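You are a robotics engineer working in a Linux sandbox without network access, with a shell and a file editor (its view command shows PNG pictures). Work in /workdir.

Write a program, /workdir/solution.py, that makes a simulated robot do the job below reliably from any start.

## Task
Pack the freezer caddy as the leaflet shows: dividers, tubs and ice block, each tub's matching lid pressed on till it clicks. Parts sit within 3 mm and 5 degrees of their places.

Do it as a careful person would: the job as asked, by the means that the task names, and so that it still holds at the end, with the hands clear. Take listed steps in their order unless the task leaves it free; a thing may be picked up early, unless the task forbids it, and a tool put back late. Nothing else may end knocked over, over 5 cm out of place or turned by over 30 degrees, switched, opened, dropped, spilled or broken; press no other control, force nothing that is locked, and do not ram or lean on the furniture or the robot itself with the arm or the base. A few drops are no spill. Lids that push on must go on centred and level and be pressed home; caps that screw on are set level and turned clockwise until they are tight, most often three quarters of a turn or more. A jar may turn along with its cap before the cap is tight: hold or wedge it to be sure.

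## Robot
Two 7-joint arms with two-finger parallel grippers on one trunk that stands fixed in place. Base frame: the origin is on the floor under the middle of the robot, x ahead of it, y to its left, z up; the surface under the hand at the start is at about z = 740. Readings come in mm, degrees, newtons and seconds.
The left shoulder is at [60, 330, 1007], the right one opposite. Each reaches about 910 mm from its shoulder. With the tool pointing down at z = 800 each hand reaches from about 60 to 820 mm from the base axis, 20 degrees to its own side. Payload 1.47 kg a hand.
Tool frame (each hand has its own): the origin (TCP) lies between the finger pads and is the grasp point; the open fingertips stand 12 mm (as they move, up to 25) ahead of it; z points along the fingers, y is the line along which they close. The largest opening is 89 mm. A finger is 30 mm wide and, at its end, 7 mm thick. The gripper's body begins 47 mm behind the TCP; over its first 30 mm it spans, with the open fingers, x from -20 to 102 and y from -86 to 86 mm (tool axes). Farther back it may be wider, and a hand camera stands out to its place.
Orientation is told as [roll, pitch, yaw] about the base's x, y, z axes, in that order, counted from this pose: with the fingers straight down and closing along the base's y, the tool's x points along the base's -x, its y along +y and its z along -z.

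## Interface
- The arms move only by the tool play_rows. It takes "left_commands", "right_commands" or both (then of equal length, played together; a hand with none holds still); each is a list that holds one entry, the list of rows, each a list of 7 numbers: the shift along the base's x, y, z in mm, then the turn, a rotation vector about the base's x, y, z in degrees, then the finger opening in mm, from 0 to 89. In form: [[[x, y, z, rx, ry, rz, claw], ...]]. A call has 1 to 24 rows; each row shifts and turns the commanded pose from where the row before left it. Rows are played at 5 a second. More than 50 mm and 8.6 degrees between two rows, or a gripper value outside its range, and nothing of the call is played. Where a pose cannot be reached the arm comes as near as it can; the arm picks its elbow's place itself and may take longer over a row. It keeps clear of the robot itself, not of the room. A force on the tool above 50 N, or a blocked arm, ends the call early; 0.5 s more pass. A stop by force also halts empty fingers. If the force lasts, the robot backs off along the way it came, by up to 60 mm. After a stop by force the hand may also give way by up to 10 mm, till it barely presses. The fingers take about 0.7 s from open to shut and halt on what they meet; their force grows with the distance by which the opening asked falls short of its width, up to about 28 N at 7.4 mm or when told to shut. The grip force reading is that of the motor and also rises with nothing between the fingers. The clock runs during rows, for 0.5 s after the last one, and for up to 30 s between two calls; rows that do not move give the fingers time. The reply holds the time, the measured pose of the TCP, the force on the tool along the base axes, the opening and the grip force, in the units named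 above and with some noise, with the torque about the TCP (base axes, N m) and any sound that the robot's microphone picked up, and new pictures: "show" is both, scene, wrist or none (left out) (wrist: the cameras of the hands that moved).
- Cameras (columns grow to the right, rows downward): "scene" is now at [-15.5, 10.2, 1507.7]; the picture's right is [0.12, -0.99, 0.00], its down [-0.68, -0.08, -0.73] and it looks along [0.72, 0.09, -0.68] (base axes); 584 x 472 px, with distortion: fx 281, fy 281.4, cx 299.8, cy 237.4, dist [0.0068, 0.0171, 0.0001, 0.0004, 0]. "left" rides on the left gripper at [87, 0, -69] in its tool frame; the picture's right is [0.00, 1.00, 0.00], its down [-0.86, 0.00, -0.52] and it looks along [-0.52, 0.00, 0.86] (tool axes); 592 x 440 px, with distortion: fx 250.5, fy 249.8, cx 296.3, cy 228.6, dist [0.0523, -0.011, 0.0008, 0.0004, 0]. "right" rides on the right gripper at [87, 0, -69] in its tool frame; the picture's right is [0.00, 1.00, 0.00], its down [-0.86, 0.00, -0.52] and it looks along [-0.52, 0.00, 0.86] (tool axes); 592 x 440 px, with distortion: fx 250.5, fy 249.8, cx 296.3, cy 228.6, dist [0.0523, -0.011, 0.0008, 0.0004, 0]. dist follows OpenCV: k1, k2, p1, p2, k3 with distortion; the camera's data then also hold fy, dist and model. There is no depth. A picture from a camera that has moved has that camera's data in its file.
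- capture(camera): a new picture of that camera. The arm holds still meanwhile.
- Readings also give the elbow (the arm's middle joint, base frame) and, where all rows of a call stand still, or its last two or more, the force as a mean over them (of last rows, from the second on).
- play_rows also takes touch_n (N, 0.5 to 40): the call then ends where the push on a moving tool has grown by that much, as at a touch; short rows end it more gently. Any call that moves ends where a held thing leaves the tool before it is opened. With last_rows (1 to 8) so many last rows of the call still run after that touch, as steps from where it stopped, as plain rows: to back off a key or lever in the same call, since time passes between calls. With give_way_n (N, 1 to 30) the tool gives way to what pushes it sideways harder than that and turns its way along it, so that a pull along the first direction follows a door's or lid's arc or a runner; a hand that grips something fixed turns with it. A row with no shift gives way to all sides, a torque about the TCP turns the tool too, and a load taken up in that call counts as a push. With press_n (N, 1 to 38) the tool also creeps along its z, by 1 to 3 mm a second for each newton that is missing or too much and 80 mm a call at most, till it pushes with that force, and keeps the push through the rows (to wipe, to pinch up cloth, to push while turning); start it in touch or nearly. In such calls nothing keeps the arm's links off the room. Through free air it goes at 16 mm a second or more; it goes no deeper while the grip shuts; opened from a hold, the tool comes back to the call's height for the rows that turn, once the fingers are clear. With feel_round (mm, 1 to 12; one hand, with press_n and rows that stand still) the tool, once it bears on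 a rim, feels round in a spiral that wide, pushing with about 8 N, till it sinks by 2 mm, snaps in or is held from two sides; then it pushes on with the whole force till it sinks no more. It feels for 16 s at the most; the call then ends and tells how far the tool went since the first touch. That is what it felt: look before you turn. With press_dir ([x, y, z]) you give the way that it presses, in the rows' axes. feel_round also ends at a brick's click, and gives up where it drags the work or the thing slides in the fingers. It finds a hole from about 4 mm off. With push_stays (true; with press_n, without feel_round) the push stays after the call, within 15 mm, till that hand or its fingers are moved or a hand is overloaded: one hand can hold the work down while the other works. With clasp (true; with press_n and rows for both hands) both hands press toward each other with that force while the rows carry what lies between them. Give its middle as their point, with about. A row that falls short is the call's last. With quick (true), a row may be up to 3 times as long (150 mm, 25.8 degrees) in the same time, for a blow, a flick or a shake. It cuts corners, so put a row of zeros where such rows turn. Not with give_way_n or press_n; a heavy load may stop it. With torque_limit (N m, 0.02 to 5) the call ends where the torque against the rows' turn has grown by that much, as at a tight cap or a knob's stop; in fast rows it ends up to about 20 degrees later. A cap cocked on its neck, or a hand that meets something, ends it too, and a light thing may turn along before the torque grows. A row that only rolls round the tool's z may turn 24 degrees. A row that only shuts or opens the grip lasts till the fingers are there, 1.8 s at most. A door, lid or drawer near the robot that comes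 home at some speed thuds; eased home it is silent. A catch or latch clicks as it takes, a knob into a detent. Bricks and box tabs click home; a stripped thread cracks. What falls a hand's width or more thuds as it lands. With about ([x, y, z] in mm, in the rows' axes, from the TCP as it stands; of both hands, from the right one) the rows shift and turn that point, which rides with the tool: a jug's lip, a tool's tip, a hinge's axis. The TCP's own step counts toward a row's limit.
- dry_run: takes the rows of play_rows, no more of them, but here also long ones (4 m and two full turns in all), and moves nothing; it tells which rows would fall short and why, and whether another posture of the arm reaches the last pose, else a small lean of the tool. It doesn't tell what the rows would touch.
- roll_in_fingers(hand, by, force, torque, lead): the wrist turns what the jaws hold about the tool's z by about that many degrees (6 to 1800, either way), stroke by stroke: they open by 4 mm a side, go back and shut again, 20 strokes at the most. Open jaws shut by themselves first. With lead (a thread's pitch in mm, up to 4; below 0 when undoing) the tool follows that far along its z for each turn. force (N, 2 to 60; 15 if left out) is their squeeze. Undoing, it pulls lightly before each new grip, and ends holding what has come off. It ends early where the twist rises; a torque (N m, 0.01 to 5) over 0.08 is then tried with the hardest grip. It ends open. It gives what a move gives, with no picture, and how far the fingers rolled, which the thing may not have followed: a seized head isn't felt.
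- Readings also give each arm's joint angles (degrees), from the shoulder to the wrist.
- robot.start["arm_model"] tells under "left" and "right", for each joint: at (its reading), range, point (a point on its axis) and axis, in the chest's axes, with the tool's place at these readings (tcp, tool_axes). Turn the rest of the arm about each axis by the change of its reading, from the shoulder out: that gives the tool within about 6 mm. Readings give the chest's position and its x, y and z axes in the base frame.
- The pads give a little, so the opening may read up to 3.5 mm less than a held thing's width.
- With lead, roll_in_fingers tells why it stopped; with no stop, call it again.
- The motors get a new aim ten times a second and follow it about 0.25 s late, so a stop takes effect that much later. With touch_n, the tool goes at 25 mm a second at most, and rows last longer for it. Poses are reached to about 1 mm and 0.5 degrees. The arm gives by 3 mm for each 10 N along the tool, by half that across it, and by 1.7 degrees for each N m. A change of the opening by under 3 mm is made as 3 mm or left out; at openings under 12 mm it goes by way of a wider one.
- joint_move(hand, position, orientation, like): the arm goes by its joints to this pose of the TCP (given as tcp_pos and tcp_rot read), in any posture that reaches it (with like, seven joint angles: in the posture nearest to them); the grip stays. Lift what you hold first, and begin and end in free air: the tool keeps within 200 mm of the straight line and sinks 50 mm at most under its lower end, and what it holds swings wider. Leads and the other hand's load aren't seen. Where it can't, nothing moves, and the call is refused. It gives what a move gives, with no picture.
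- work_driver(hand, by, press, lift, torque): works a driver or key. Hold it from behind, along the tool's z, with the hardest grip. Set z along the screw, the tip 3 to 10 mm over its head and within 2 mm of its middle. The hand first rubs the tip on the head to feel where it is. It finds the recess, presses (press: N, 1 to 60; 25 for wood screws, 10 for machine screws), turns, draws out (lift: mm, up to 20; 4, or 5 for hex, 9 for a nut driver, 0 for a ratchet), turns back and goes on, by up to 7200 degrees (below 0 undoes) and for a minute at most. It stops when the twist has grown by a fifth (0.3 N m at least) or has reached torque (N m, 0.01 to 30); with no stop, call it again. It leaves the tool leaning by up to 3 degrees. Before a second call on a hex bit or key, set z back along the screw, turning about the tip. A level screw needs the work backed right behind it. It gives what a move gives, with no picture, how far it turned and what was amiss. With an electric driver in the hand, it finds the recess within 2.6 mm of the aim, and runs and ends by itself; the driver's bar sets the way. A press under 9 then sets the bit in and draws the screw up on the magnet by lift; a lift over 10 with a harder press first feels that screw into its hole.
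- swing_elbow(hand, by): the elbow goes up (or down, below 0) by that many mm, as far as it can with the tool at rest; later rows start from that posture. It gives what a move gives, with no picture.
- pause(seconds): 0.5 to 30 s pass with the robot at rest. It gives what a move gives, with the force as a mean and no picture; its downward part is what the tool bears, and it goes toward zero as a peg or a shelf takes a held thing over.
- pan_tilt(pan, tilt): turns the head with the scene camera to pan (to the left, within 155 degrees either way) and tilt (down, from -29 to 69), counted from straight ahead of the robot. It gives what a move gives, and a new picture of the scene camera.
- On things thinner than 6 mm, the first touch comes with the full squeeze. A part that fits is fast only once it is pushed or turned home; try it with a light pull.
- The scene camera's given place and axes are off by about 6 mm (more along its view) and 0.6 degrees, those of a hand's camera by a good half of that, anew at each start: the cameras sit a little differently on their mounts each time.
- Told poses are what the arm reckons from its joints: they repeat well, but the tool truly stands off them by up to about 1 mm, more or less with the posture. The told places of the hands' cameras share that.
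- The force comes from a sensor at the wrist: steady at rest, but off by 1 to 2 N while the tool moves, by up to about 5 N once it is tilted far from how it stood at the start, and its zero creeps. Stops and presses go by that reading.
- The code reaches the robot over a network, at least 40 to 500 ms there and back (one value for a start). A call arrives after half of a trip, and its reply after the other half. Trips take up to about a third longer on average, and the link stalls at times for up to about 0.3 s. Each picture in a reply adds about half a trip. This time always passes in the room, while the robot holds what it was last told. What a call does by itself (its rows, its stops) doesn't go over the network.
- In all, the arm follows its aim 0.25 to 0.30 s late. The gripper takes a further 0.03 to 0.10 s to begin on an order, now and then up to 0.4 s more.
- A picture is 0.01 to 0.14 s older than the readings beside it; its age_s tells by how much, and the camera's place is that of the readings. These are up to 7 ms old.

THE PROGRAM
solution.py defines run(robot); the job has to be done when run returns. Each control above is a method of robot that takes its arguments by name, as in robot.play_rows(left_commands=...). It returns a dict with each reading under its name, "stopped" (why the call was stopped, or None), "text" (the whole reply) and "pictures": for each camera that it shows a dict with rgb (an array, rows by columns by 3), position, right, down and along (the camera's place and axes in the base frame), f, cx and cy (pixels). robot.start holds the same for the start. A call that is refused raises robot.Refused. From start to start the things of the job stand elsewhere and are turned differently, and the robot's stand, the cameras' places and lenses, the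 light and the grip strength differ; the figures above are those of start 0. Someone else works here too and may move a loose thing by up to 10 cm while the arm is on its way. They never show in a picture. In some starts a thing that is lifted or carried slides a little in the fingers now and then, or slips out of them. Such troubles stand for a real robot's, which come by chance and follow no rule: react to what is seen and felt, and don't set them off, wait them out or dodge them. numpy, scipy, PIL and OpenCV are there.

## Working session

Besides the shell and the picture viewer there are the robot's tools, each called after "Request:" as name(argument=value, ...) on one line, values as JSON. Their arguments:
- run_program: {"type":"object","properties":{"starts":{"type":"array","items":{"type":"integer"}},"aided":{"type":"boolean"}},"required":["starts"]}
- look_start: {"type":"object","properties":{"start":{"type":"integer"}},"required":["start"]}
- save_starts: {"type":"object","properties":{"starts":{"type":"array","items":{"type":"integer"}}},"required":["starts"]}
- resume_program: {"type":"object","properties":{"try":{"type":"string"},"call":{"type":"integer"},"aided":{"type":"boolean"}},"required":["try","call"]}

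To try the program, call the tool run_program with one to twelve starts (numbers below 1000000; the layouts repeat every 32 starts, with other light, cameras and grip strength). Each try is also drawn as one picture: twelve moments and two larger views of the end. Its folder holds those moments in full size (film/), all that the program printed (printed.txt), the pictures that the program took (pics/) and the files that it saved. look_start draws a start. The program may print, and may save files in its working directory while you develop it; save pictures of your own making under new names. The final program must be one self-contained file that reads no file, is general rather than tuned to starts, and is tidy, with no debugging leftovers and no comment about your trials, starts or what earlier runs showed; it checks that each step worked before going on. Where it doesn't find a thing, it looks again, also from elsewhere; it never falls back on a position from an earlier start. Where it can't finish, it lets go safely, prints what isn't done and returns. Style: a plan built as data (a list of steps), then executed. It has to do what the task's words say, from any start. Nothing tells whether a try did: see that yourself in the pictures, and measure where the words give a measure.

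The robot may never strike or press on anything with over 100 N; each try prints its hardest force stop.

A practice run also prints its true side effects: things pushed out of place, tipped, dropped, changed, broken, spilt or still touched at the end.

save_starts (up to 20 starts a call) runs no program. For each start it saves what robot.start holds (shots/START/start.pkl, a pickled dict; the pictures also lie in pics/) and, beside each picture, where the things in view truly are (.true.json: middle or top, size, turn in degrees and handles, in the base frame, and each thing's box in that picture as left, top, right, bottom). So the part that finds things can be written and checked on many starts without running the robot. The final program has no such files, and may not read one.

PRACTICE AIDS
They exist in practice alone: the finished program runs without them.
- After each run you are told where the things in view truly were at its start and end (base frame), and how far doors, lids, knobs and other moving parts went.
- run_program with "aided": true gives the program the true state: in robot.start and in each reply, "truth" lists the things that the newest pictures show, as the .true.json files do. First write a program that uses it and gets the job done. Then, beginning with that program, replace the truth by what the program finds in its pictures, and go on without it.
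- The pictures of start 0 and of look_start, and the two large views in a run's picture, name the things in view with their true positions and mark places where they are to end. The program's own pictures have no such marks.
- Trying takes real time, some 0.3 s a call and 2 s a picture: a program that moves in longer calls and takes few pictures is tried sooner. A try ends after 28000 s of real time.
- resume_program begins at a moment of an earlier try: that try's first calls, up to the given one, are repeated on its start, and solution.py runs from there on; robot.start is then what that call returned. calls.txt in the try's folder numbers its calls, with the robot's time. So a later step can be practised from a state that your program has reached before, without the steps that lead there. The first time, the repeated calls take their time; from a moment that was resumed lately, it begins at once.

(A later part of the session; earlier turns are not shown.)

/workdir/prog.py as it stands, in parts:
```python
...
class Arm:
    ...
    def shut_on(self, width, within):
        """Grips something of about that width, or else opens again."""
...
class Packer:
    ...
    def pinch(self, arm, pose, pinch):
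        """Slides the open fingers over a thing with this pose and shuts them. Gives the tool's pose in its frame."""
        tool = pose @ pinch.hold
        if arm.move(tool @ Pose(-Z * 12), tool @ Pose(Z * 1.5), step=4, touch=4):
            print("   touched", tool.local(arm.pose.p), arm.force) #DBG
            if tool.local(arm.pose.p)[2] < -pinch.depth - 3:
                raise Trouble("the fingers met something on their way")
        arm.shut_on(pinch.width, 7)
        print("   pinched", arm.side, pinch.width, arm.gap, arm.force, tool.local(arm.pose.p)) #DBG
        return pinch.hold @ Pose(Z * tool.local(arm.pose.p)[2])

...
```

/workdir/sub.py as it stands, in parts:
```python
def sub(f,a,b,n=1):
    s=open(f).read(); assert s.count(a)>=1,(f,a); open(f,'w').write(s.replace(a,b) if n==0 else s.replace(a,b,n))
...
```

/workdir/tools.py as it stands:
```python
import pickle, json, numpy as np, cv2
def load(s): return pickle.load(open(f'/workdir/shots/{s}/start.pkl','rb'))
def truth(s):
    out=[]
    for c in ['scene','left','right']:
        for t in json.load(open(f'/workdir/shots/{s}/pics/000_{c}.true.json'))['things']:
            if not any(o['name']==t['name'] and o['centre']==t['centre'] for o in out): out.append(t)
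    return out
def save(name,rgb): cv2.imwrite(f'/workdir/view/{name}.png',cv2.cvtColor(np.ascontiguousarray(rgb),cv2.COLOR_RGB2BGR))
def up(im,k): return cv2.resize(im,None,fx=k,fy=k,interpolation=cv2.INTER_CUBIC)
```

```bash
cd /workdir && cat ev.py dev.py r.sh hook.py exp8.py && ls runs | tail -8 && python3 ev.py 021_start0:98 021_start1:97 021_start3:97
```

```text
# crops of the close views before the given calls: ev.py RUN:CALL ...
from dev import *
import sys
ims=[]
for a in sys.argv[1:]:
    r,c=a.split(':'); c=int(c)
    V=list(views(r,only=range(c-12,c+1)).values())[-4:]
    ims+=[show(v,1)[20:340,96:496] for v in (V[0],V[1],V[3])]
save('a',tile(ims,3))
import pickle, glob, json, os, numpy as np, cv2
import prog as P
from prog import *
from tools import save, up
np.set_printoptions(precision=2, suppress=True, linewidth=200)
def log(run): return pickle.load(open(f'/workdir/runs/{run}/log.pkl','rb'))
def views(run, mounts=True, only=None):
    """call number (shim's) -> View"""
    L=log(run); files=sorted([f for f in glob.glob(f'/workdir/runs/{run}/pics/*.png') if not os.path.basename(f).startswith('000')], key=lambda f:int(os.path.basename(f).split('_')[0]))
    caps=[]; acc={}
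    for i,(n,k,e) in enumerate(L):
        acc={**acc,**e}
        if e['pictures']: caps.append((i+1,k,acc))
        acc={a:b for a,b in acc.items() if a!='view'}
    last={}
    for i,k,e in caps:
        if 'view' in e: last[e['view'][0]]=e['view'][1:]
    out={}; files=files[len(files)-len(caps):]
    for (i,k,e),f in zip(caps,files):
        if only is not None and i not in only: continue
        side=k['camera']; assert side in f
        pic=dict(e['pictures'][side]); pic['rgb']=cv2.imread(f)[...,::-1]
        R=Rotation.from_euler("xyz", e[side+"_tcp_rot"], degrees=True).as_matrix()
        v=View(pic,Pose(e[side+'_tcp_pos'],R@FINGERS_DOWN),e[side+'_finger_gap'],*last[side])
        v.n=i; v.side=side; v.truth=e.get('truth'); v.file=f
        out[i]=v
    return out
def show(v,k=2): return up(np.clip(v.rgb,0,255).astype(np.uint8),k)
def dots(im,px,k,col=(255,0,255),r=1):
    for p in np.reshape(px,(-1,2)): cv2.circle(im,tuple(np.int32(np.round(((p+0.5)*k-0.5)*16))),r*16,col,-1,cv2.LINE_AA,4)
def draw(im,v,shape,pose,k,col=(255,0,255)):
    for e in shape:
        pts,_,_=e.outline(pose.local(v.camera.p))
        if len(pts):
            px=v.project(pose.world(pts)); px=px[(np.abs(px)<2000).all(1)]; dots(im,px,k,col)
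def tile(ims,cols):
    h=max(i.shape[0] for i in ims); w=max(i.shape[1] for i in ims)
    rows=(len(ims)+cols-1)//cols; out=np.zeros((rows*h,cols*w,3),np.uint8)
    for n,i in enumerate(ims):
        if i.ndim==2: i=np.dstack([i]*3)
        out[n//cols*h:n//cols*h+i.shape[0],n%cols*w:n%cols*w+i.shape[1]]=i
    return out
def surveys(s):
    V=list(views(f'007_start{s}').values())
    return [v for v in V if v.side=='left'][-3:],[v for v in V if v.side=='right'][-3:]
#!/bin/bash
# recovery lines of a run
grep -E "DROPPED|Trouble|EXAMINED|RESCUE|touched|pinched|put down|SLID|Error" runs/$1/out.txt | sed 's/ mm from the caddy.s middle//; s/\([0-9]\.[0-9]\)[0-9]*/\1/g; s/  */ /g' | cut -c1-${2:-190}
# practice hook: lets go of the part somewhere on its way
_DROP = {"at": None}
_play = Arm.play
def _play2(self, poses, **options):
    at = _DROP["at"]
    if at is None or self.read("grasp_force") < 12 or self.gap < 2 or flat_distance(poses[-1].p, self.aim.p) < 40:
        return _play(self, poses, **options)
    _DROP["at"] = None
    k = int(at * (len(poses) - 1)); poses = poses[:k + 4][:24]; wide = min(89.0, self.gap + 10)
    rows = [[*(b.p - a.p).tolist(), *turn_vector(b.R @ a.R.T).tolist(), float(self.claw if i < k else wide)]
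            for i, (a, b) in enumerate(zip([self.aim] + poses, poses))]
    self.body.call("play_rows", **{f"{self.side}_commands": [rows]})
    self.aim, self.claw = self.pose, wide
    print("DROPPED", self.side, "at %.2f" % at, self.pose.p)
    return f"stopped in row 1 ({self.side} hand): the held thing left the tool"
Arm.play = _play2
ATTEMPTS = 4
_take = Packer.take
_armed = set()
def _take2(self, step):
    arm = _take(self, step)
    rng = np.random.default_rng(int(abs(self.caddy.pose.p[0] * 1e4)) + PLAN.index(step))
    if step not in _armed and rng.random() < (0.4 if step.skill == "slot" else 0.7 if step.kind is ICE else 0.3):
        _DROP["at"] = rng.uniform(0.1, 0.8)
    _armed.add(step)
    return arm
Packer.take = _take2
_put = Packer.put_down
def _put2(self):
    _DROP["at"] = None
    return _put(self)
Packer.put_down = _put2
019_start31
019_start6
020_start0
020_start1
021_start0
021_start1
021_start2
021_start3
```

View /workdir/view/a.png

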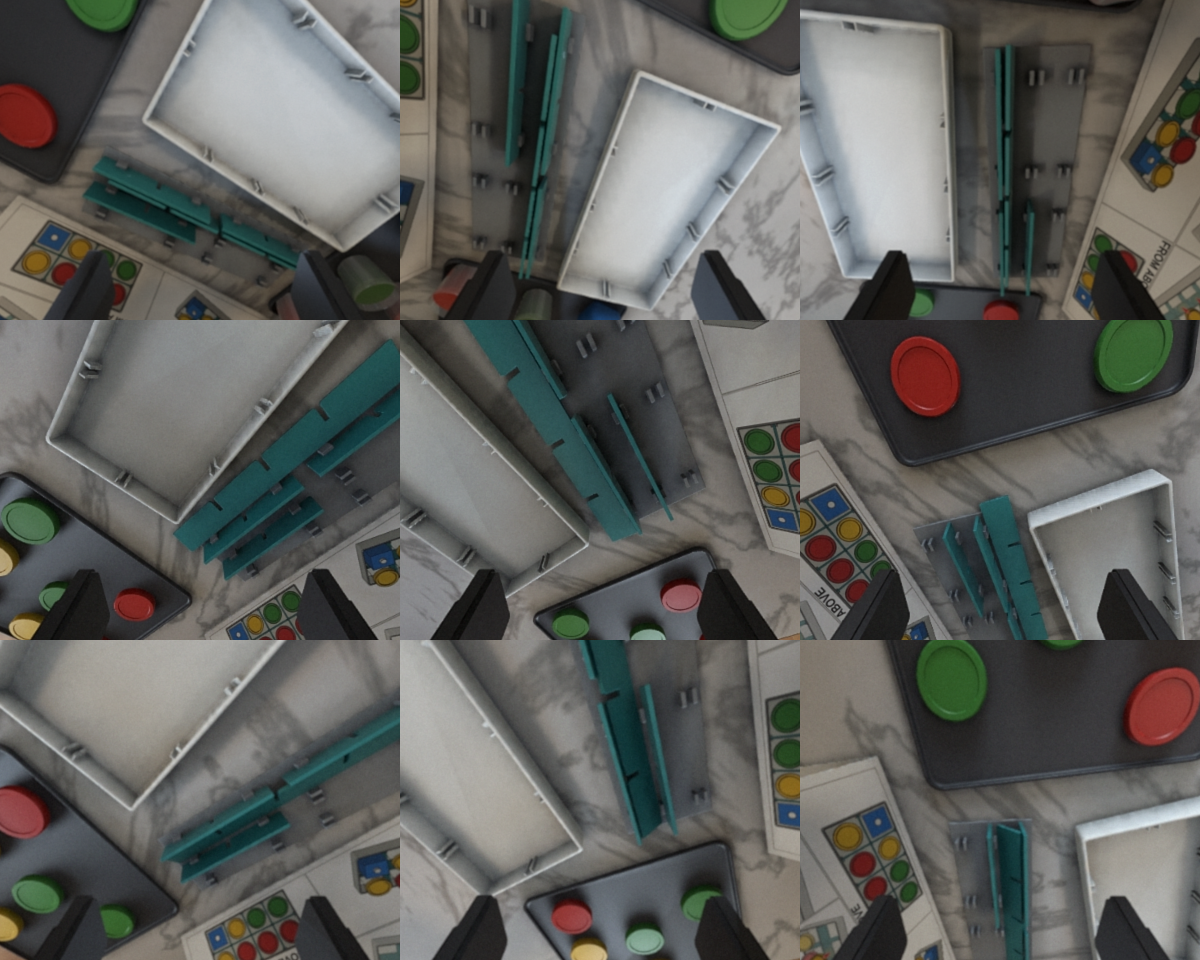

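```bash
cd /workdir && cat sub.py build.py && python3 - <<'E'
from sub import *
sub(F,"arm.shut_on(pinch.width, 7)","arm.shut_on(pinch.width, min(7, pinch.width / 2))")
E
python3 build.py && python3 -c "import solution"
```

```text
def sub(f,a,b,n=1):
    s=open(f).read(); assert s.count(a)>=1,(f,a); open(f,'w').write(s.replace(a,b) if n==0 else s.replace(a,b,n))
W,N='src/c_ways.py','src/e_pinches.py'
A,B,C,D,E_,F,G='src/a_geometry.py','src/b_vision.py','src/c_things.py','src/d_arm.py','src/e_grips.py','src/f_packer.py','src/g_plan.py'
import sys,glob,pickle,base64
parts=sorted(glob.glob('/workdir/src/[a-z]_*.py'))
extra=[a for a in sys.argv[1:] if a.endswith('.py')]
src=''.join(open(p).read() for p in parts)
open('/workdir/prog.py','w').write(src)
if 'final' in sys.argv: src=''.join(l for l in src.splitlines(True) if '#DBG' not in l)
for e in extra: src+='\n\n'+open(e).read()
if 'final' not in sys.argv:
    shim=open('/workdir/src/shim.py').read()
    for a in sys.argv[1:]:
        if ':' in a:
            run,call=a.split(':'); S=pickle.load(open(f'/workdir/runs/{run}/states.pkl','rb')); k=max(k for k in S if k<=int(call)); st=S[k]
            if k!=int(call): st['arms']=[(m,w,None,None,c) for m,w,_,_,c in st['arms']]
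            shim=shim.replace('None #RESUME',repr((int(call),base64.b64encode(pickle.dumps(st)),k!=int(call))))
    src+=shim
open('/workdir/solution.py','w').write(src)
compile(src,'solution.py','exec'); print(len(src.split('\n')),'lines')
1736 lines
```

Request:
run_program(starts=[32,33,34,35,36,37,38,39,40,41,42,43])

```text
start 32: the program ran to its end; ended at 1289 s after 672 calls; force stops 0; side effects: none; picture: runs/022_start32/film.png
truly, at the start (base frame, mm): freezer caddy middle [584.0, 62.0, 758.0], turned -89.0 degrees; long divider middle [785.0, 57.0, 762.0], turned -84.0 degrees; short divider middle [706.0, 127.0, 762.0], turned -84.0 degrees; short divider middle [721.0, -28.0, 762.0], turned -84.0 degrees; short divider middle [757.0, -25.0, 762.0], turned -84.0 degrees; frozen tomato tub middle [672.0, 365.0, 772.0], turned -90.0 degrees; frozen tomato tub middle [589.0, 456.0, 772.0], turned 0.0 degrees; frozen tomato tub middle [781.0, 257.0, 772.0], turned 4.0 degrees; frozen broth tub middle [579.0, 366.0, 772.0], turned -90.0 degrees; frozen spinach tub middle [671.0, 274.0, 772.0], turned -90.0 degrees; frozen spinach tub middle [768.0, 374.0, 772.0], turned 65.0 degrees; frozen broth tub middle [702.0, 469.0, 772.0], turned -119.0 degrees; ice block middle [566.0, 277.0, 776.0], turned -16.0 degrees; tub lid middle [741.0, -348.0, 750.0], turned -60.0 degrees; tub lid middle [734.0, -178.0, 750.0], turned 27.0 degrees; tub lid middle [745.0, -261.0, 750.0], turned -91.0 degrees
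truly, at the end (base frame, mm): freezer caddy middle [589.0, 64.0, 758.0], turned -89.0 degrees; long divider middle [589.0, 64.0, 762.0], turned -89.0 degrees; short divider middle [587.0, 134.0, 762.0], turned 1.0 degrees; short divider middle [589.0, 64.0, 762.0], turned -179.0 degrees; short divider middle [590.0, -6.0, 762.0], turned 1.0 degrees; frozen tomato tub middle [623.0, 98.0, 772.0], turned 150.0 degrees; frozen tomato tub middle [626.0, 31.0, 772.0], turned -129.0 degrees; frozen tomato tub middle [623.0, 169.0, 772.0], turned -13.0 degrees; frozen broth tub middle [554.0, 28.0, 772.0], turned -129.0 degrees; frozen spinach tub middle [553.0, 167.0, 772.0], turned -124.0 degrees; frozen spinach tub middle [553.0, 97.0, 772.0], turned 25.0 degrees; frozen broth tub middle [626.0, -39.0, 772.0], turned 122.0 degrees; ice block middle [556.0, -43.0, 776.0], turned -89.0 degrees; tub lid middle [626.0, 31.0, 798.0], turned 54.0 degrees; tub lid middle [623.0, 98.0, 798.0], turned 28.0 degrees; tub lid middle [623.0, 169.0, 798.0], turned -41.0 degrees
[66] Trouble with the long divider at 0, 0 mm from the caddy's middle: the left arm was stopped in row 5 (left hand): the held thi
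[279] Trouble with the broth tub at 105, 35 mm from the caddy's middle: the left arm was stopped in row 5 (left hand): the held th
[326]    SLID
[423] Trouble with the yellow lid at 105, 35 mm from the caddy's middle: the yellow lid is not where it was
[672] The caddy is packed.

start 33: the program ran to its end; ended at 1031 s after 570 calls; force stops 0; side effects: none; picture: runs/022_start33/film.png
truly, at the start (base frame, mm): freezer caddy middle [567.0, -40.0, 758.0], turned -83.0 degrees; long divider middle [791.0, -43.0, 762.0], turned -91.0 degrees; short divider middle [719.0, 35.0, 762.0], turned -91.0 degrees; short divider middle [718.0, -121.0, 762.0], turned -91.0 degrees; short divider middle [754.0, -121.0, 762.0], turned -91.0 degrees; frozen tomato tub middle [685.0, 267.0, 772.0], turned -92.0 degrees; frozen tomato tub middle [574.0, 364.0, 772.0], turned -90.0 degrees; frozen tomato tub middle [760.0, 181.0, 772.0], turned -90.0 degrees; frozen broth tub middle [574.0, 273.0, 772.0], turned -90.0 degrees; frozen spinach tub middle [667.0, 182.0, 772.0], turned -90.0 degrees; frozen spinach tub middle [664.0, 371.0, 772.0], turned 104.0 degrees; frozen broth tub middle [777.0, 281.0, 772.0], turned 59.0 degrees; ice block middle [574.0, 182.0, 776.0], turned -90.0 degrees; tub lid middle [534.0, -488.0, 750.0], turned -91.0 degrees; tub lid middle [713.0, -336.0, 750.0], turned -173.0 degrees; tub lid middle [726.0, -468.0, 750.0], turned 138.0 degrees
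truly, at the end (base frame, mm): freezer caddy middle [571.0, -40.0, 758.0], turned -84.0 degrees; long divider middle [571.0, -40.0, 762.0], turned -84.0 degrees; short divider middle [572.0, -40.0, 762.0], turned 7.0 degrees; short divider middle [564.0, 30.0, 762.0], turned -173.0 degrees; short divider middle [579.0, -109.0, 762.0], turned -174.0 degrees; frozen tomato tub middle [596.0, 68.0, 772.0], turned -108.0 degrees; frozen tomato tub middle [611.0, -72.0, 772.0], turned 156.0 degrees; frozen tomato tub middle [603.0, -2.0, 772.0], turned 171.0 degrees; frozen broth tub middle [540.0, -79.0, 772.0], turned -123.0 degrees; frozen spinach tub middle [526.0, 60.0, 772.0], turned -111.0 degrees; frozen spinach tub middle [533.0, -9.0, 772.0], turned 68.0 degrees; frozen broth tub middle [618.0, -140.0, 772.0], turned 17.0 degrees; ice block middle [549.0, -149.0, 776.0], turned 7.0 degrees; tub lid middle [611.0, -72.0, 799.0], turned -75.0 degrees; tub lid middle [596.0, 68.0, 798.0], turned -120.0 degrees; tub lid middle [603.0, -2.0, 798.0], turned -157.0 degrees
[270]    SLID
[476] Trouble with the ice block at 105, -35 mm from the caddy's middle: the left arm was stopped in row 5 (left hand): the held t
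[570] The caddy is packed.

start 34: the program ran to its end; ended at 929 s after 543 calls; force stops 0; side effects: none; picture: runs/022_start34/film.png
truly, at the start (base frame, mm): freezer caddy middle [527.0, 95.0, 758.0], turned 170.0 degrees; long divider middle [796.0, 100.0, 762.0], turned -90.0 degrees; short divider middle [724.0, 178.0, 762.0], turned -90.0 degrees; short divider middle [724.0, 22.0, 762.0], turned -90.0 degrees; short divider middle [760.0, 22.0, 762.0], turned -90.0 degrees; frozen tomato tub middle [660.0, 412.0, 772.0], turned -90.0 degrees; frozen tomato tub middle [567.0, 503.0, 772.0], turned -90.0 degrees; frozen tomato tub middle [756.0, 403.0, 772.0], turned 144.0 degrees; frozen broth tub middle [567.0, 412.0, 772.0], turned -90.0 degrees; frozen spinach tub middle [655.0, 311.0, 772.0], turned 90.0 degrees; frozen spinach tub middle [772.0, 493.0, 772.0], turned 171.0 degrees; frozen broth tub middle [660.0, 503.0, 772.0], turned -90.0 degrees; ice block middle [567.0, 321.0, 776.0], turned -90.0 degrees; tub lid middle [562.0, -308.0, 750.0], turned -87.0 degrees; tub lid middle [646.0, -122.0, 750.0], turned -87.0 degrees; tub lid middle [726.0, -179.0, 750.0], turned -79.0 degrees
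truly, at the end (base frame, mm): freezer caddy middle [528.0, 93.0, 758.0], turned 170.0 degrees; long divider middle [528.0, 93.0, 762.0], turned -10.0 degrees; short divider middle [459.0, 105.0, 762.0], turned -100.0 degrees; short divider middle [528.0, 93.0, 762.0], turned -100.0 degrees; short divider middle [597.0, 81.0, 762.0], turned -100.0 degrees; frozen tomato tub middle [498.0, 133.0, 772.0], turned -140.0 degrees; frozen tomato tub middle [569.0, 121.0, 772.0], turned -145.0 degrees; frozen tomato tub middle [431.0, 146.0, 772.0], turned 83.0 degrees; frozen broth tub middle [556.0, 53.0, 772.0], turned -155.0 degrees; frozen spinach tub middle [418.0, 76.0, 772.0], turned 130.0 degrees; frozen spinach tub middle [488.0, 65.0, 772.0], turned 106.0 degrees; frozen broth tub middle [637.0, 109.0, 772.0], turned -139.0 degrees; ice block middle [624.0, 41.0, 776.0], turned -102.0 degrees; tub lid middle [569.0, 121.0, 798.0], turned -8.0 degrees; tub lid middle [498.0, 133.0, 798.0], turned -132.0 degrees; tub lid middle [431.0, 146.0, 798.0], turned -59.0 degrees
[543] The caddy is packed.

start 35: the program ran to its end; ended at 832 s after 532 calls; force stops 0; side effects: none; picture: runs/022_start35/film.png
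truly, at the start (base frame, mm): freezer caddy middle [543.0, 56.0, 758.0], turned -82.0 degrees; long divider middle [781.0, 50.0, 762.0], turned -94.0 degrees; short divider middle [714.0, 133.0, 762.0], turned -94.0 degrees; short divider middle [704.0, -23.0, 762.0], turned -94.0 degrees; short divider middle [740.0, -26.0, 762.0], turned -94.0 degrees; frozen tomato tub middle [706.0, 349.0, 772.0], turned -139.0 degrees; frozen tomato tub middle [567.0, 453.0, 772.0], turned -90.0 degrees; frozen tomato tub middle [753.0, 271.0, 772.0], turned -90.0 degrees; frozen broth tub middle [611.0, 369.0, 772.0], turned -108.0 degrees; frozen spinach tub middle [660.0, 271.0, 772.0], turned -90.0 degrees; frozen spinach tub middle [753.0, 453.0, 772.0], turned -90.0 degrees; frozen broth tub middle [660.0, 453.0, 772.0], turned -90.0 degrees; ice block middle [567.0, 271.0, 776.0], turned -90.0 degrees; tub lid middle [552.0, -363.0, 750.0], turned -91.0 degrees; tub lid middle [564.0, -188.0, 750.0], turned 28.0 degrees; tub lid middle [748.0, -355.0, 750.0], turned -5.0 degrees
truly, at the end (base frame, mm): freezer caddy middle [545.0, 57.0, 758.0], turned -82.0 degrees; long divider middle [545.0, 57.0, 762.0], turned -82.0 degrees; short divider middle [545.0, 57.0, 762.0], turned 8.0 degrees; short divider middle [535.0, 127.0, 762.0], turned -172.0 degrees; short divider middle [554.0, -12.0, 762.0], turned -172.0 degrees; frozen tomato tub middle [575.0, 96.0, 772.0], turned 113.0 degrees; frozen tomato tub middle [583.0, 27.0, 772.0], turned 148.0 degrees; frozen tomato tub middle [566.0, 166.0, 772.0], turned -102.0 degrees; frozen broth tub middle [592.0, -43.0, 772.0], turned 141.0 degrees; frozen spinach tub middle [505.0, 86.0, 772.0], turned -112.0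 degrees; frozen spinach tub middle [495.0, 155.0, 772.0], turned -133.0 degrees; frozen broth tub middle [513.0, 18.0, 772.0], turned -133.0 degrees; ice block middle [525.0, -51.0, 776.0], turned -83.0 degrees; tub lid middle [583.0, 27.0, 798.0], turned -78.0 degrees; tub lid middle [566.0, 166.0, 798.0], turned 26.0 degrees; tub lid middle [575.0, 96.0, 798.0], turned 53.0 degrees
[532] The caddy is packed.

start 36: the program ran to its end; ended at 952 s after 526 calls; force stops 0; side effects: none; picture: runs/022_start36/film.png
truly, at the start (base frame, mm): freezer caddy middle [587.0, 158.0, 758.0], turned -95.0 degrees; long divider middle [784.0, 139.0, 762.0], turned -90.0 degrees; short divider middle [711.0, 217.0, 762.0], turned -90.0 degrees; short divider middle [712.0, 61.0, 762.0], turned -90.0 degrees; short divider middle [748.0, 61.0, 762.0], turned -90.0 degrees; frozen tomato tub middle [669.0, 470.0, 772.0], turned -91.0 degrees; frozen tomato tub middle [577.0, 561.0, 772.0], turned -91.0 degrees; frozen tomato tub middle [741.0, 440.0, 772.0], turned -11.0 degrees; frozen broth tub middle [576.0, 470.0, 772.0], turned -91.0 degrees; frozen spinach tub middle [668.0, 379.0, 772.0], turned -91.0 degrees; frozen spinach tub middle [780.0, 529.0, 772.0], turned 61.0 degrees; frozen broth tub middle [670.0, 561.0, 772.0], turned -91.0 degrees; ice block middle [575.0, 379.0, 776.0], turned -91.0 degrees; tub lid middle [566.0, -293.0, 750.0], turned -82.0 degrees; tub lid middle [743.0, -86.0, 750.0], turned 57.0 degrees; tub lid middle [738.0, -178.0, 750.0], turned -82.0 degrees
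truly, at the end (base frame, mm): freezer caddy middle [590.0, 157.0, 758.0], turned -95.0 degrees; long divider middle [590.0, 158.0, 762.0], turned -95.0 degrees; short divider middle [596.0, 227.0, 762.0], turned -5.0 degrees; short divider middle [590.0, 158.0, 762.0], turned -5.0 degrees; short divider middle [583.0, 88.0, 762.0], turned -5.0 degrees; frozen tomato tub middle [627.0, 188.0, 772.0], turned 141.0 degrees; frozen tomato tub middle [634.0, 258.0, 772.0], turned -146.0 degrees; frozen tomato tub middle [622.0, 119.0, 772.0], turned -138.0 degrees; frozen broth tub middle [550.0, 125.0, 772.0], turned -147.0 degrees; frozen spinach tub middle [564.0, 265.0, 772.0], turned -141.0 degrees; frozen spinach tub middle [559.0, 195.0, 772.0], turned 0.0 degrees; frozen broth tub middle [614.0, 49.0, 772.0], turned 132.0 degrees; ice block middle [547.0, 57.0, 776.0], turned -95.0 degrees; tub lid middle [634.0, 258.0, 798.0], turned -92.0 degrees; tub lid middle [622.0, 119.0, 798.0], turned 72.0 degrees; tub lid middle [627.0, 188.0, 798.0], turned -23.0 degrees
[368]    SLID
[526] The caddy is packed.

start 37: the program ran to its end; ended at 1089 s after 564 calls; force stops 0; side effects: none; picture: runs/022_start37/film.png
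truly, at the start (base frame, mm): freezer caddy middle [585.0, 1.0, 758.0], turned -92.0 degrees; long divider middle [792.0, 1.0, 762.0], turned -94.0 degrees; short divider middle [725.0, 84.0, 762.0], turned -94.0 degrees; short divider middle [715.0, -72.0, 762.0], turned -94.0 degrees; short divider middle [751.0, -74.0, 762.0], turned -94.0 degrees; frozen tomato tub middle [663.0, 313.0, 772.0], turned -90.0 degrees; frozen tomato tub middle [571.0, 404.0, 772.0], turned -90.0 degrees; frozen tomato tub middle [778.0, 230.0, 772.0], turned 44.0 degrees; frozen broth tub middle [570.0, 313.0, 772.0], turned -90.0 degrees; frozen spinach tub middle [663.0, 222.0, 772.0], turned -90.0 degrees; frozen spinach tub middle [762.0, 318.0, 772.0], turned -19.0 degrees; frozen broth tub middle [754.0, 394.0, 772.0], turned 4.0 degrees; ice block middle [567.0, 235.0, 776.0], turned 21.0 degrees; tub lid middle [555.0, -403.0, 750.0], turned -90.0 degrees; tub lid middle [648.0, -222.0, 750.0], turned -90.0 degrees; tub lid middle [738.0, -265.0, 750.0], turned 1.0 degrees
truly, at the end (base frame, mm): freezer caddy middle [587.0, 1.0, 758.0], turned -91.0 degrees; long divider middle [587.0, 1.0, 762.0], turned -91.0 degrees; short divider middle [589.0, 71.0, 762.0], turned -1.0 degrees; short divider middle [587.0, 1.0, 762.0], turned 179.0 degrees; short divider middle [586.0, -69.0, 762.0], turned 179.0 degrees; frozen tomato tub middle [623.0, 104.0, 772.0], turned -116.0 degrees; frozen tomato tub middle [621.0, -35.0, 772.0], turned 142.0 degrees; frozen tomato tub middle [623.0, 34.0, 772.0], turned -62.0 degrees; frozen broth tub middle [550.0, -33.0, 772.0], turned -92.0 degrees; frozen spinach tub middle [556.0, 107.0, 772.0], turned -121.0 degrees; frozen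 spinach tub middle [551.0, 37.0, 772.0], turned -58.0 degrees; frozen broth tub middle [620.0, -104.0, 772.0], turned -67.0 degrees; ice block middle [551.0, -103.0, 776.0], turned -1.0 degrees; tub lid middle [621.0, -35.0, 798.0], turned -87.0 degrees; tub lid middle [623.0, 34.0, 798.0], turned -113.0 degrees; tub lid middle [623.0, 104.0, 798.0], turned 33.0 degrees
[420]    SLID
[564] The caddy is packed.

start 38: the program ran to its end; ended at 905 s after 504 calls; force stops 0; side effects: none; picture: runs/022_start38/film.png
truly, at the start (base frame, mm): freezer caddy middle [519.0, 46.0, 758.0], turned -100.0 degrees; long divider middle [735.0, 36.0, 762.0], turned -91.0 degrees; short divider middle [665.0, 115.0, 762.0], turned -91.0 degrees; short divider middle [662.0, -41.0, 762.0], turned -91.0 degrees; short divider middle [698.0, -42.0, 762.0], turned -91.0 degrees; frozen tomato tub middle [616.0, 353.0, 772.0], turned -89.0 degrees; frozen tomato tub middle [521.0, 443.0, 772.0], turned -89.0 degrees; frozen tomato tub middle [727.0, 286.0, 772.0], turned -54.0 degrees; frozen broth tub middle [523.0, 352.0, 772.0], turned -89.0 degrees; frozen spinach tub middle [617.0, 262.0, 772.0], turned -89.0 degrees; frozen spinach tub middle [707.0, 395.0, 772.0], turned 143.0 degrees; frozen broth tub middle [614.0, 444.0, 772.0], turned -89.0 degrees; ice block middle [524.0, 261.0, 776.0], turned -89.0 degrees; tub lid middle [483.0, -364.0, 750.0], turned -91.0 degrees; tub lid middle [579.0, -184.0, 750.0], turned -91.0 degrees; tub lid middle [683.0, -183.0, 750.0], turned -134.0 degrees
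truly, at the end (base frame, mm): freezer caddy middle [520.0, 45.0, 758.0], turned -100.0 degrees; long divider middle [520.0, 45.0, 762.0], turned -100.0 degrees; short divider middle [532.0, 114.0, 762.0], turned -10.0 degrees; short divider middle [520.0, 45.0, 762.0], turned -10.0 degrees; short divider middle [508.0, -23.0, 762.0], turned 170.0 degrees; frozen tomato tub middle [561.0, 74.0, 772.0], turned 146.0 degrees; frozen tomato tub middle [548.0, 5.0, 772.0], turned 136.0 degrees; frozen tomato tub middle [573.0, 143.0, 772.0], turned -88.0 degrees; frozen broth tub middle [480.0, 18.0, 772.0], turned -135.0 degrees; frozen spinach tub middle [492.0, 86.0, 772.0], turned -129.0 degrees; frozen spinach tub middle [503.0, 153.0, 772.0], turned 87.0 degrees; frozen broth tub middle [536.0, -65.0, 772.0], turned 134.0 degrees; ice block middle [468.0, -50.0, 776.0], turned -102.0 degrees; tub lid middle [561.0, 74.0, 799.0], turned -76.0 degrees; tub lid middle [572.0, 143.0, 799.0], turned -121.0 degrees; tub lid middle [548.0, 5.0, 798.0], turned -123.0 degrees
[504] The caddy is packed.

start 39: the program ran to its end; ended at 916 s after 566 calls; force stops 0; side effects: none; picture: runs/022_start39/film.png
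truly, at the start (base frame, mm): freezer caddy middle [489.0, 5.0, 758.0], turned -81.0 degrees; long divider middle [740.0, 4.0, 762.0], turned -94.0 degrees; short divider middle [673.0, 86.0, 762.0], turned -94.0 degrees; short divider middle [663.0, -69.0, 762.0], turned -94.0 degrees; short divider middle [699.0, -72.0, 762.0], turned -94.0 degrees; frozen tomato tub middle [684.0, 336.0, 772.0], turned 109.0 degrees; frozen tomato tub middle [516.0, 412.0, 772.0], turned -89.0 degrees; frozen tomato tub middle [727.0, 238.0, 772.0], turned -62.0 degrees; frozen broth tub middle [575.0, 334.0, 772.0], turned 65.0 degrees; frozen spinach tub middle [612.0, 231.0, 772.0], turned -89.0 degrees; frozen spinach tub middle [702.0, 415.0, 772.0], turned -89.0 degrees; frozen broth tub middle [609.0, 413.0, 772.0], turned -89.0 degrees; ice block middle [515.0, 255.0, 776.0], turned -177.0 degrees; tub lid middle [508.0, -409.0, 750.0], turned -95.0 degrees; tub lid middle [617.0, -236.0, 750.0], turned -95.0 degrees; tub lid middle [697.0, -293.0, 750.0], turned 121.0 degrees
truly, at the end (base frame, mm): freezer caddy middle [491.0, 5.0, 758.0], turned -81.0 degrees; long divider middle [491.0, 5.0, 762.0], turned -81.0 degrees; short divider middle [501.0, -64.0, 762.0], turned 9.0 degrees; short divider middle [491.0, 5.0, 762.0], turned -171.0 degrees; short divider middle [480.0, 74.0, 762.0], turned -171.0 degrees; frozen tomato tub middle [521.0, 45.0, 772.0], turned 5.0 degrees; frozen tomato tub middle [509.0, 114.0, 772.0], turned 139.0 degrees; frozen tomato tub middle [531.0, -23.0, 772.0], turned -160.0 degrees; frozen broth tub middle [462.0, -34.0, 772.0], turned 28.0 degrees; frozen spinach tub middle [441.0, 103.0, 772.0], turned -110.0 degrees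; frozen spinach tub middle [451.0, 33.0, 772.0], turned -135.0 degrees; frozen broth tub middle [541.0, -95.0, 772.0], turned 154.0 degrees; ice block middle [473.0, -104.0, 776.0], turned 98.0 degrees; tub lid middle [531.0, -23.0, 798.0], turned -68.0 degrees; tub lid middle [521.0, 45.0, 798.0], turned -90.0 degrees; tub lid middle [509.0, 114.0, 798.0], turned 171.0 degrees
[238]    SLID
[265]    SLID
[566] The caddy is packed.

start 40: the program ran to its end; ended at 940 s after 572 calls; force stops 0; side effects: none; picture: runs/022_start40/film.png
truly, at the start (base frame, mm): freezer caddy middle [523.0, 9.0, 758.0], turned 107.0 degrees; long divider middle [788.0, -10.0, 762.0], turned -95.0 degrees; short divider middle [723.0, 74.0, 762.0], turned -95.0 degrees; short divider middle [710.0, -82.0, 762.0], turned -95.0 degrees; short divider middle [746.0, -84.0, 762.0], turned -95.0 degrees; frozen tomato tub middle [685.0, 337.0, 772.0], turned 113.0 degrees; frozen tomato tub middle [576.0, 440.0, 772.0], turned -90.0 degrees; frozen tomato tub middle [786.0, 303.0, 772.0], turned 29.0 degrees; frozen broth tub middle [576.0, 349.0, 772.0], turned -90.0 degrees; frozen spinach tub middle [668.0, 258.0, 772.0], turned -90.0 degrees; frozen spinach tub middle [777.0, 421.0, 772.0], turned -40.0 degrees; frozen broth tub middle [672.0, 456.0, 772.0], turned -93.0 degrees; ice block middle [556.0, 279.0, 776.0], turned 1.0 degrees; tub lid middle [570.0, -413.0, 750.0], turned -5.0 degrees; tub lid middle [651.0, -232.0, 750.0], turned -94.0 degrees; tub lid middle [737.0, -329.0, 750.0], turned -94.0 degrees
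truly, at the end (base frame, mm): freezer caddy middle [526.0, 11.0, 758.0], turned 107.0 degrees; long divider middle [526.0, 11.0, 762.0], turned -73.0 degrees; short divider middle [526.0, 11.0, 762.0], turned 17.0 degrees; short divider middle [506.0, 78.0, 762.0], turned -163.0 degrees; short divider middle [546.0, -56.0, 762.0], turned -163.0 degrees; frozen tomato tub middle [570.0, -14.0, 772.0], turned 16.0 degrees; frozen tomato tub middle [529.0, 121.0, 772.0], turned 146.0 degrees; frozen tomato tub middle [550.0, 55.0, 772.0], turned -70.0 degrees; frozen broth tub middle [503.0, -34.0, 772.0], turned -161.0 degrees; frozen spinach tub middle [462.0, 100.0, 772.0], turned -106.0 degrees; frozen spinach tub middle [483.0, 33.0, 772.0], turned -163.0 degrees; frozen broth tub middle [590.0, -81.0, 772.0], turned 159.0 degrees; ice block middle [522.0, -101.0, 776.0], turned -74.0 degrees; tub lid middle [570.0, -14.0, 798.0], turned 143.0 degrees; tub lid middle [550.0, 55.0, 798.0], turned -93.0 degrees; tub lid middle [529.0, 121.0, 798.0], turned -33.0 degrees
[325] Trouble with the yellow lid at 105, 35 mm from the caddy's middle: the fingers met something beside the yellow lid
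[572] The caddy is packed.

start 41: the program ran to its end; ended at 1250 s after 587 calls; force stops 0; side effects: none; picture: runs/022_start41/film.png
truly, at the start (base frame, mm): freezer caddy middle [553.0, 100.0, 758.0], turned -89.0 degrees; long divider middle [746.0, 100.0, 762.0], turned -90.0 degrees; short divider middle [674.0, 178.0, 762.0], turned -90.0 degrees; short divider middle [674.0, 22.0, 762.0], turned -90.0 degrees; short divider middle [710.0, 22.0, 762.0], turned -90.0 degrees; frozen tomato tub middle [613.0, 442.0, 772.0], turned -89.0 degrees; frozen tomato tub middle [519.0, 531.0, 772.0], turned -89.0 degrees; frozen tomato tub middle [662.0, 348.0, 772.0], turned 158.0 degrees; frozen broth tub middle [520.0, 440.0, 772.0], turned -89.0 degrees; frozen spinach tub middle [695.0, 461.0, 772.0], turned -80.0 degrees; frozen spinach tub middle [682.0, 546.0, 772.0], turned 179.0 degrees; frozen broth tub middle [612.0, 533.0, 772.0], turned -89.0 degrees; ice block middle [561.0, 356.0, 776.0], turned 73.0 degrees; tub lid middle [496.0, -314.0, 750.0], turned -94.0 degrees; tub lid middle [583.0, -142.0, 750.0], turned 175.0 degrees; tub lid middle [700.0, -196.0, 750.0], turned 11.0 degrees
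truly, at the end (base frame, mm): freezer caddy middle [556.0, 96.0, 758.0], turned -89.0 degrees; long divider middle [556.0, 96.0, 762.0], turned -89.0 degrees; short divider middle [556.0, 96.0, 762.0], turned 1.0 degrees; short divider middle [555.0, 166.0, 762.0], turned 1.0 degrees; short divider middle [557.0, 26.0, 762.0], turned 1.0 degrees; frozen tomato tub middle [590.0, 202.0, 772.0], turned -123.0 degrees; frozen tomato tub middle [589.0, 62.0, 772.0], turned 133.0 degrees; frozen tomato tub middle [590.0, 130.0, 772.0], turned 44.0 degrees; frozen broth tub middle [520.0, 61.0, 772.0], turned -138.0 degrees; frozen spinach tub middle [519.0, 200.0, 772.0], turned -131.0 degrees; frozen spinach tub middle [521.0, 130.0, 772.0], turned 126.0 degrees; frozen broth tub middle [592.0, -9.0, 772.0], turned 138.0 degrees; ice block middle [522.0, -10.0, 776.0], turned 0.0 degrees; tub lid middle [590.0, 61.0, 799.0], turned -103.0 degrees; tub lid middle [590.0, 202.0, 798.0], turned -169.0 degrees; tub lid middle [590.0, 130.0, 798.0], turned 58.0 degrees
[439] Trouble with the green lid at -35, -35 mm from the caddy's middle: the green lid does not go into its place
[587] The caddy is packed.

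start 42: the program ran to its end; ended at 881 s after 541 calls; force stops 0; side effects: none; picture: runs/022_start42/film.png
truly, at the start (base frame, mm): freezer caddy middle [519.0, 154.0, 758.0], turned -88.0 degrees; long divider middle [735.0, 134.0, 762.0], turned -92.0 degrees; short divider middle [666.0, 215.0, 762.0], turned -92.0 degrees; short divider middle [659.0, 59.0, 762.0], turned -92.0 degrees; short divider middle [695.0, 57.0, 762.0], turned -92.0 degrees; frozen tomato tub middle [610.0, 462.0, 772.0], turned -90.0 degrees; frozen tomato tub middle [501.0, 562.0, 772.0], turned -124.0 degrees; frozen tomato tub middle [703.0, 371.0, 772.0], turned -90.0 degrees; frozen broth tub middle [517.0, 462.0, 772.0], turned -90.0 degrees; frozen spinach tub middle [610.0, 371.0, 772.0], turned -90.0 degrees; frozen spinach tub middle [687.0, 464.0, 772.0], turned 8.0 degrees; frozen broth tub middle [648.0, 553.0, 772.0], turned 112.0 degrees; ice block middle [517.0, 371.0, 776.0], turned -90.0 degrees; tub lid middle [580.0, -275.0, 750.0], turned -82.0 degrees; tub lid middle [592.0, -86.0, 750.0], turned -87.0 degrees; tub lid middle [681.0, -87.0, 750.0], turned -43.0 degrees
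truly, at the end (base frame, mm): freezer caddy middle [521.0, 155.0, 758.0], turned -88.0 degrees; long divider middle [521.0, 155.0, 762.0], turned -88.0 degrees; short divider middle [524.0, 85.0, 762.0], turned 2.0 degrees; short divider middle [519.0, 225.0, 762.0], turned 2.0 degrees; short divider middle [521.0, 155.0, 762.0], turned 2.0 degrees; frozen tomato tub middle [556.0, 191.0, 772.0], turned 148.0 degrees; frozen tomato tub middle [557.0, 122.0, 772.0], turned 93.0 degrees; frozen tomato tub middle [552.0, 260.0, 772.0], turned -118.0 degrees; frozen broth tub middle [487.0, 120.0, 772.0], turned -138.0 degrees; frozen spinach tub middle [482.0, 258.0, 772.0], turned -133.0 degrees; frozen spinach tub middle [485.0, 189.0, 772.0], turned -35.0 degrees; frozen broth tub middle [559.0, 52.0, 772.0], turned -22.0 degrees; ice block middle [491.0, 51.0, 776.0], turned -90.0 degrees; tub lid middle [557.0, 122.0, 798.0], turned 29.0 degrees; tub lid middle [552.0, 260.0, 798.0], turned -65.0 degrees; tub lid middle [556.0, 191.0, 798.0], turned -81.0 degrees
[241]    SLID
[438]    SLID
[541] The caddy is packed.

start 43: the program ran to its end; ended at 690 s after 322 calls; force stops 0; side effects: none; picture: runs/022_start43/film.png
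truly, at the start (base frame, mm): freezer caddy middle [524.0, 111.0, 758.0], turned 175.0 degrees; long divider middle [794.0, 40.0, 762.0], turned -89.0 degrees; short divider middle [720.0, 116.0, 762.0], turned -89.0 degrees; short divider middle [724.0, -40.0, 762.0], turned -89.0 degrees; short divider middle [760.0, -39.0, 762.0], turned -89.0 degrees; frozen tomato tub middle [658.0, 354.0, 772.0], turned -91.0 degrees; frozen tomato tub middle [567.0, 447.0, 772.0], turned -91.0 degrees; frozen tomato tub middle [758.0, 290.0, 772.0], turned -40.0 degrees; frozen broth tub middle [565.0, 356.0, 772.0], turned -91.0 degrees; frozen spinach tub middle [651.0, 283.0, 772.0], turned -93.0 degrees; frozen spinach tub middle [762.0, 379.0, 772.0], turned 36.0 degrees; frozen broth tub middle [659.0, 445.0, 772.0], turned -91.0 degrees; ice block middle [563.0, 265.0, 776.0], turned -91.0 degrees; tub lid middle [547.0, -367.0, 750.0], turned -87.0 degrees; tub lid middle [631.0, -180.0, 750.0], turned -87.0 degrees; tub lid middle [717.0, -226.0, 750.0], turned 14.0 degrees
truly, at the end (base frame, mm): freezer caddy middle [531.0, 110.0, 758.0], turned 176.0 degrees; long divider middle [531.0, 110.0, 762.0], turned -4.0 degrees; short divider middle [697.0, 116.0, 744.0], turned -91.0 degrees; short divider middle [725.0, -40.0, 762.0], turned -89.0 degrees; short divider middle [761.0, -39.0, 762.0], turned -89.0 degrees; frozen tomato tub middle [658.0, 354.0, 772.0], turned -91.0 degrees; frozen tomato tub middle [567.0, 447.0, 772.0], turned -91.0 degrees; frozen tomato tub middle [758.0, 290.0, 772.0], turned -40.0 degrees; frozen broth tub middle [565.0, 356.0, 772.0], turned -91.0 degrees; frozen spinach tub middle [651.0, 283.0, 772.0], turned -93.0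 degrees; frozen spinach tub middle [762.0, 379.0, 772.0], turned 36.0 degrees; frozen broth tub middle [659.0, 445.0, 772.0], turned -91.0 degrees; ice block middle [563.0, 265.0, 776.0], turned -91.0 degrees; tub lid middle [547.0, -367.0, 750.0], turned -87.0 degrees; tub lid middle [631.0, -180.0, 750.0], turned -87.0 degrees; tub lid middle [717.0, -226.0, 750.0], turned 14.0 degrees
 met something on their way
[221] Trouble with the short divider at -70, 0 mm from the caddy's middle: the fingers met something on their way
[254] Trouble with the short divider at -70, 0 mm from the caddy's middle: the fingers met something on their way
[287] Trouble with the short divider at -70, 0 mm from the caddy's middle: the fingers met something on their way
[321] Trouble with the short divider at -70, 0 mm from the caddy's middle: the fingers met something on their way
[321] Stopped: the short divider at -70, 0 mm from the caddy's middle did not succeed
[322] Not done: slot the short divider at -70, 0 mm from the caddy's middle; slot the short divider at 0, 0 mm from the caddy's mi
```

```bash
cd /workdir; for s in 32 33 43; do echo == $s; ./r.sh 022_start$s 170 | head -24; done; cat s.sh
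```

```text
== 32
[66] Trouble with the long divider at 0, 0: the left arm was stopped in row 5 (left hand): the held thing left the tool; the commanded pose is now the measured one
[94] EXAMINED long divider [783.4 58.0 771.7] 5 False []
[94] RESCUE long divider left [-118.9 0. 33.0] 4 4.5 [ 3.5 26.5 0. ] 97.0
[99] pinched left 4 4.0 [0. 0.4 0.6] [-0.4 0.4 0.9 ]
[103] put down [ 420. -120. 740.] [-0.3 -0.3 3.1 ] [0.1 0.7 0.8]
[115] EXAMINED long divider [ 420.0 -118.1 758. ] 0 True []
[279] Trouble with the broth tub at 105, 35: the left arm was stopped in row 5 (left hand): the held thing left the tool; the commanded pose is now the measured one
[308] EXAMINED broth tub [697.1 471.9 772. ] 0 True []
[326] SLID
[423] Trouble with the yellow lid at 105, 35: the yellow lid is not where it was
[450] EXAMINED yellow lid [ 639.6 -238.4 750. ] 0 True []
== 33
[270] SLID
[476] Trouble with the ice block at 105, -35: the left arm was stopped in row 5 (left hand): the held thing left the tool; the commanded pose is now the measured one
[503] EXAMINED ice block [ 549.9 -146.3 788.4] 37 False []
[503] RESCUE ice block right [ -0. -28.3 63.9 ] 56 1.2 [-1.3 -6.9 0. ] -174.0
[507] pinched right 56 56.1 [ 0.4 -0.1 0.7] [0.0 0.7 1.8]
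[511] put down [360. 0. 740.] [ 0.3 -0.2 2.1] [-0.3 -1.7 -1.2]
[523] EXAMINED ice block [361.5 0.3 772.5 ] 0 True []
== 43
[93] Trouble with the short divider at -70, 0: the left arm was stopped in row 5 (left hand): the held thing left the tool; the commanded pose is now the measured one
[121] EXAMINED short divider [695.3 116.8 745.4] 99 False []
[121] RESCUE short divider left [ 22. -23.3 18. ] 36 1.2 [-9.4 -0.0 0. ] 91.3 [-45. 0. 41.8] 10 1.6 [ 0. -0.7 -0.7] [ 0. 0.7 -0.7]
[125] touched [ 1.5 1.2 -8.9] [-0.1 -0.9 0.6]
[125] Trouble with the short divider at -70, 0: the fingers met something on their way
[153] EXAMINED short divider [695.8 116.7 745.5] 100 False []
[153] RESCUE short divider left [-45. -23.3 18. ] 36 1.2 [-9.5 -0.2 0. ] 90.9 [22. 0. 41.8] 10 1.4 [ 0. -0.7 -0.7] [ 0. 0.7 -0.7]
[157] touched [ 1.7 0.3 -36.3] [-0.5 -0.5 1.2]
[157] Trouble with the short divider at -70, 0: the fingers met something on their way
[185] EXAMINED short divider [695.8 116.8 745.2] 99 False []
[185] RESCUE short divider left [ 45. -23.3 18. ] 36 1.2 [-9.2 -0.1 0. ] 90.8 [-22. 0. 41.8] 10 1.4 [ 0. -0.7 -0.7] [ 0. 0.7 -0.7]
[189] touched [ -0.9 -0.4 -36.2] [-0.1 -0.6 2. ]
[189] Trouble with the short divider at -70, 0: the fingers met something on their way
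[217] EXAMINED short divider [695.7 116.7 745.1] 100 False []
[217] RESCUE short divider left [-22. -23.3 18. ] 36 1.2 [-9.5 -0.1 0. ] 90.8 [45. 0. 41.8] 10 1.6 [ 0. -0.7 -0.7] [ 0. 0.7 -0.7]
[221] touched [ 0.2 -0.7 -40.8] [-0.4 -0.7 1. ]
[221] Trouble with the short divider at -70, 0: the fingers met something on their way
[250] EXAMINED short divider [695.9 116.7 745.2] 99 False []
[250] RESCUE short divider left [ 22. -23.3 18. ] 36 1.2 [-9.4 -0.1 0. ] 90.8 [-45. 0. 41.8] 10 1.6 [ 0. -0.7 -0.7] [ 0. 0.7 -0.7]
[254] touched [ 1.4 0.2 -4.4] [-0.6 -0.7 0.7]
[254] Trouble with the short divider at -70, 0: the fingers met something on their way
[283] EXAMINED short divider [697.1 116.6 745.4] 99 False []
[283] RESCUE short divider left [-45. -23.3 18. ] 36 1.2 [-9.2 -0.1 0. ] 90.0 [22. 0. 41.8] 10 1.4 [ 0. -0.7 -0.7] [ 0. 0.7 -0.7]
[287] touched [ 1.1 1.5 -29.2] [-0.6 -1.1 0.7]
#!/bin/bash
# s.sh RUN [from to] : show out.txt
awk -F'[][]' -v a=${2:-0} -v b=${3:-99999} '$2+0>=a && $2+0<=b' runs/$1/out.txt | sed 's/  */ /g; s/\[ /[/g' | cut -c1-${W:-190}
```

```bash
cd /workdir && sed -n 1,200p runs/022_start43/out.txt | sed 's/\([0-9]\.[0-9]\)[0-9]*/\1/g; s/  */ /g' | cut -c1-170 | sed -n 1,45p
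```

```text
[0] STEP 0 the long divider at 0, 0 mm from the caddy's middle
[57] survey [525.9 111.6 740. ] -4.6 19 2 []
[58] take left cost 6.5 at [797.1 41.6 744. ] tilt [-6.2 29.8 0. ] 89.9
[60] spot [ 0.9 1.7 -1.1 0.0] 0.8 56
[63] spot [-0.5 0.3 -1.1 0.0] 0.7 43
[64] gripped 4.0 25.8 [0. 0.6 1.5] [-0.1 -0.2 -0.0]
[68] in hand [-0.2 -0.8 -0.7 0. 0. -0.1] 0.8 63
[68] caddy [-0.5 -0.2 -1.5 0.0] 0.9 287 [0.1 0.0 0.0]
[70] in hand [-0.2 0.2 -0.7 0. 0. 0.1] 0.8 65
[71] lowered [0.3 0.3 0.0] [ 0.0 -0.1 -0.0] [-1.5 -1.2 1.5]
[76] tips True [ 0.3 -0.3 -0.0] [0. 0. 0.] 175.3
[78] pressed 2 [ 0.5 -0.2 -0.3] [-3.9 0.1 10.6]
[79] height -0.2
[82] caddy [ 1.5 0.9 -2.1 0.1] 0.9 278 [0.3 0.0 0.0]
[82] OFF [ 0.1 0.6 -1.0 -0.1] 0.8 78
[82] STEP 1 the short divider at -70, 0 mm from the caddy's middle
[84] elbow left [-35.9, 507.9, 1225.0] [-54.0, 351.0, 1280.9] [0.2 0.2 0.2] None
[85] unwound left [-174.9, 32.7, 168.2, 140.6, -6.6, 71.8, -47.8] [4.3, -33.0, -11.1, 140.8, -6.2, 71.6, -48.2] [ 369.8 379.5 1000.4]
[85] take left cost 0.6 at [722.3 117.7 744. ] tilt [-0. 10. 0.] 91.5
[87] spot [ 0.6 2.5 -1.0 0.3] 1.0 76
[90] spot [ 0.1 0.1 -1.1 0.0] 1.0 76
[91] gripped 4.0 26.0 [ 0. -0.5 0.8] [0.0 0.2 0.1]
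[93] Trouble with the short divider at -70, 0 mm from the caddy's middle: the left arm was stopped in row 5 (left hand): the held thing left the tool; the commanded pose 
[111] sighting short divider [698. 80. 744.] 0.7
[111] sighting short divider [698. 156. 744.] 0.6
[111] sighting short divider [674. 12. 814.] 0.1
[121] sighting short divider [698. 80. 744.] 0.6
[121] sighting short divider [694. 156. 754.] 0.5
[121] silhouette 0.8 0.7 [695.2 116.3 745.3 ] 76
[121] outline [ 0.5 1.4 0.1 4.1 -0.2 0.8] 0.8 398 4
[121] marks [-4.3 4.3]
[121] EXAMINED short divider [695.3 116.8 745.4] 99 False []
[121] survey [527.0 111.6 740. ] -4.5 18 2 []
[121] rescue costs [10.5 12.1 11.6 13.1 12.2 13.6 12.6 13.0 13. 14.2 13.2 14.5]
[121] RESCUE short divider left [ 22. -23.3 18. ] 36 1.2 [-9.4 -0.0 0. ] 91.3 [-45. 0. 41.8] 10 1.6 [ 0. -0.7 -0.7] [ 0. 0.7 -0.7]
[125] touched [ 1.5 1.2 -8.9] [-0.1 -0.9 0.6]
[125] Trouble with the short divider at -70, 0 mm from the caddy's middle: the fingers met something on their way
[143] sighting short divider [698. 80. 744.] 0.7
[143] sighting short divider [698. 156. 744.] 0.6
[143] sighting short divider [674. 12. 824.] 0.1
[153] sighting short divider [698. 84. 744.] 0.6
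[153] sighting short divider [694. 156. 754.] 0.5
[153] silhouette 0.7 0.7 [695.6 116.2 745.2 ] 77
[153] outline [ 0.5 1.2 0.3 3.1 -0.1 0.6] 0.8 394 4
[153] marks [-3.6 3.6]
```

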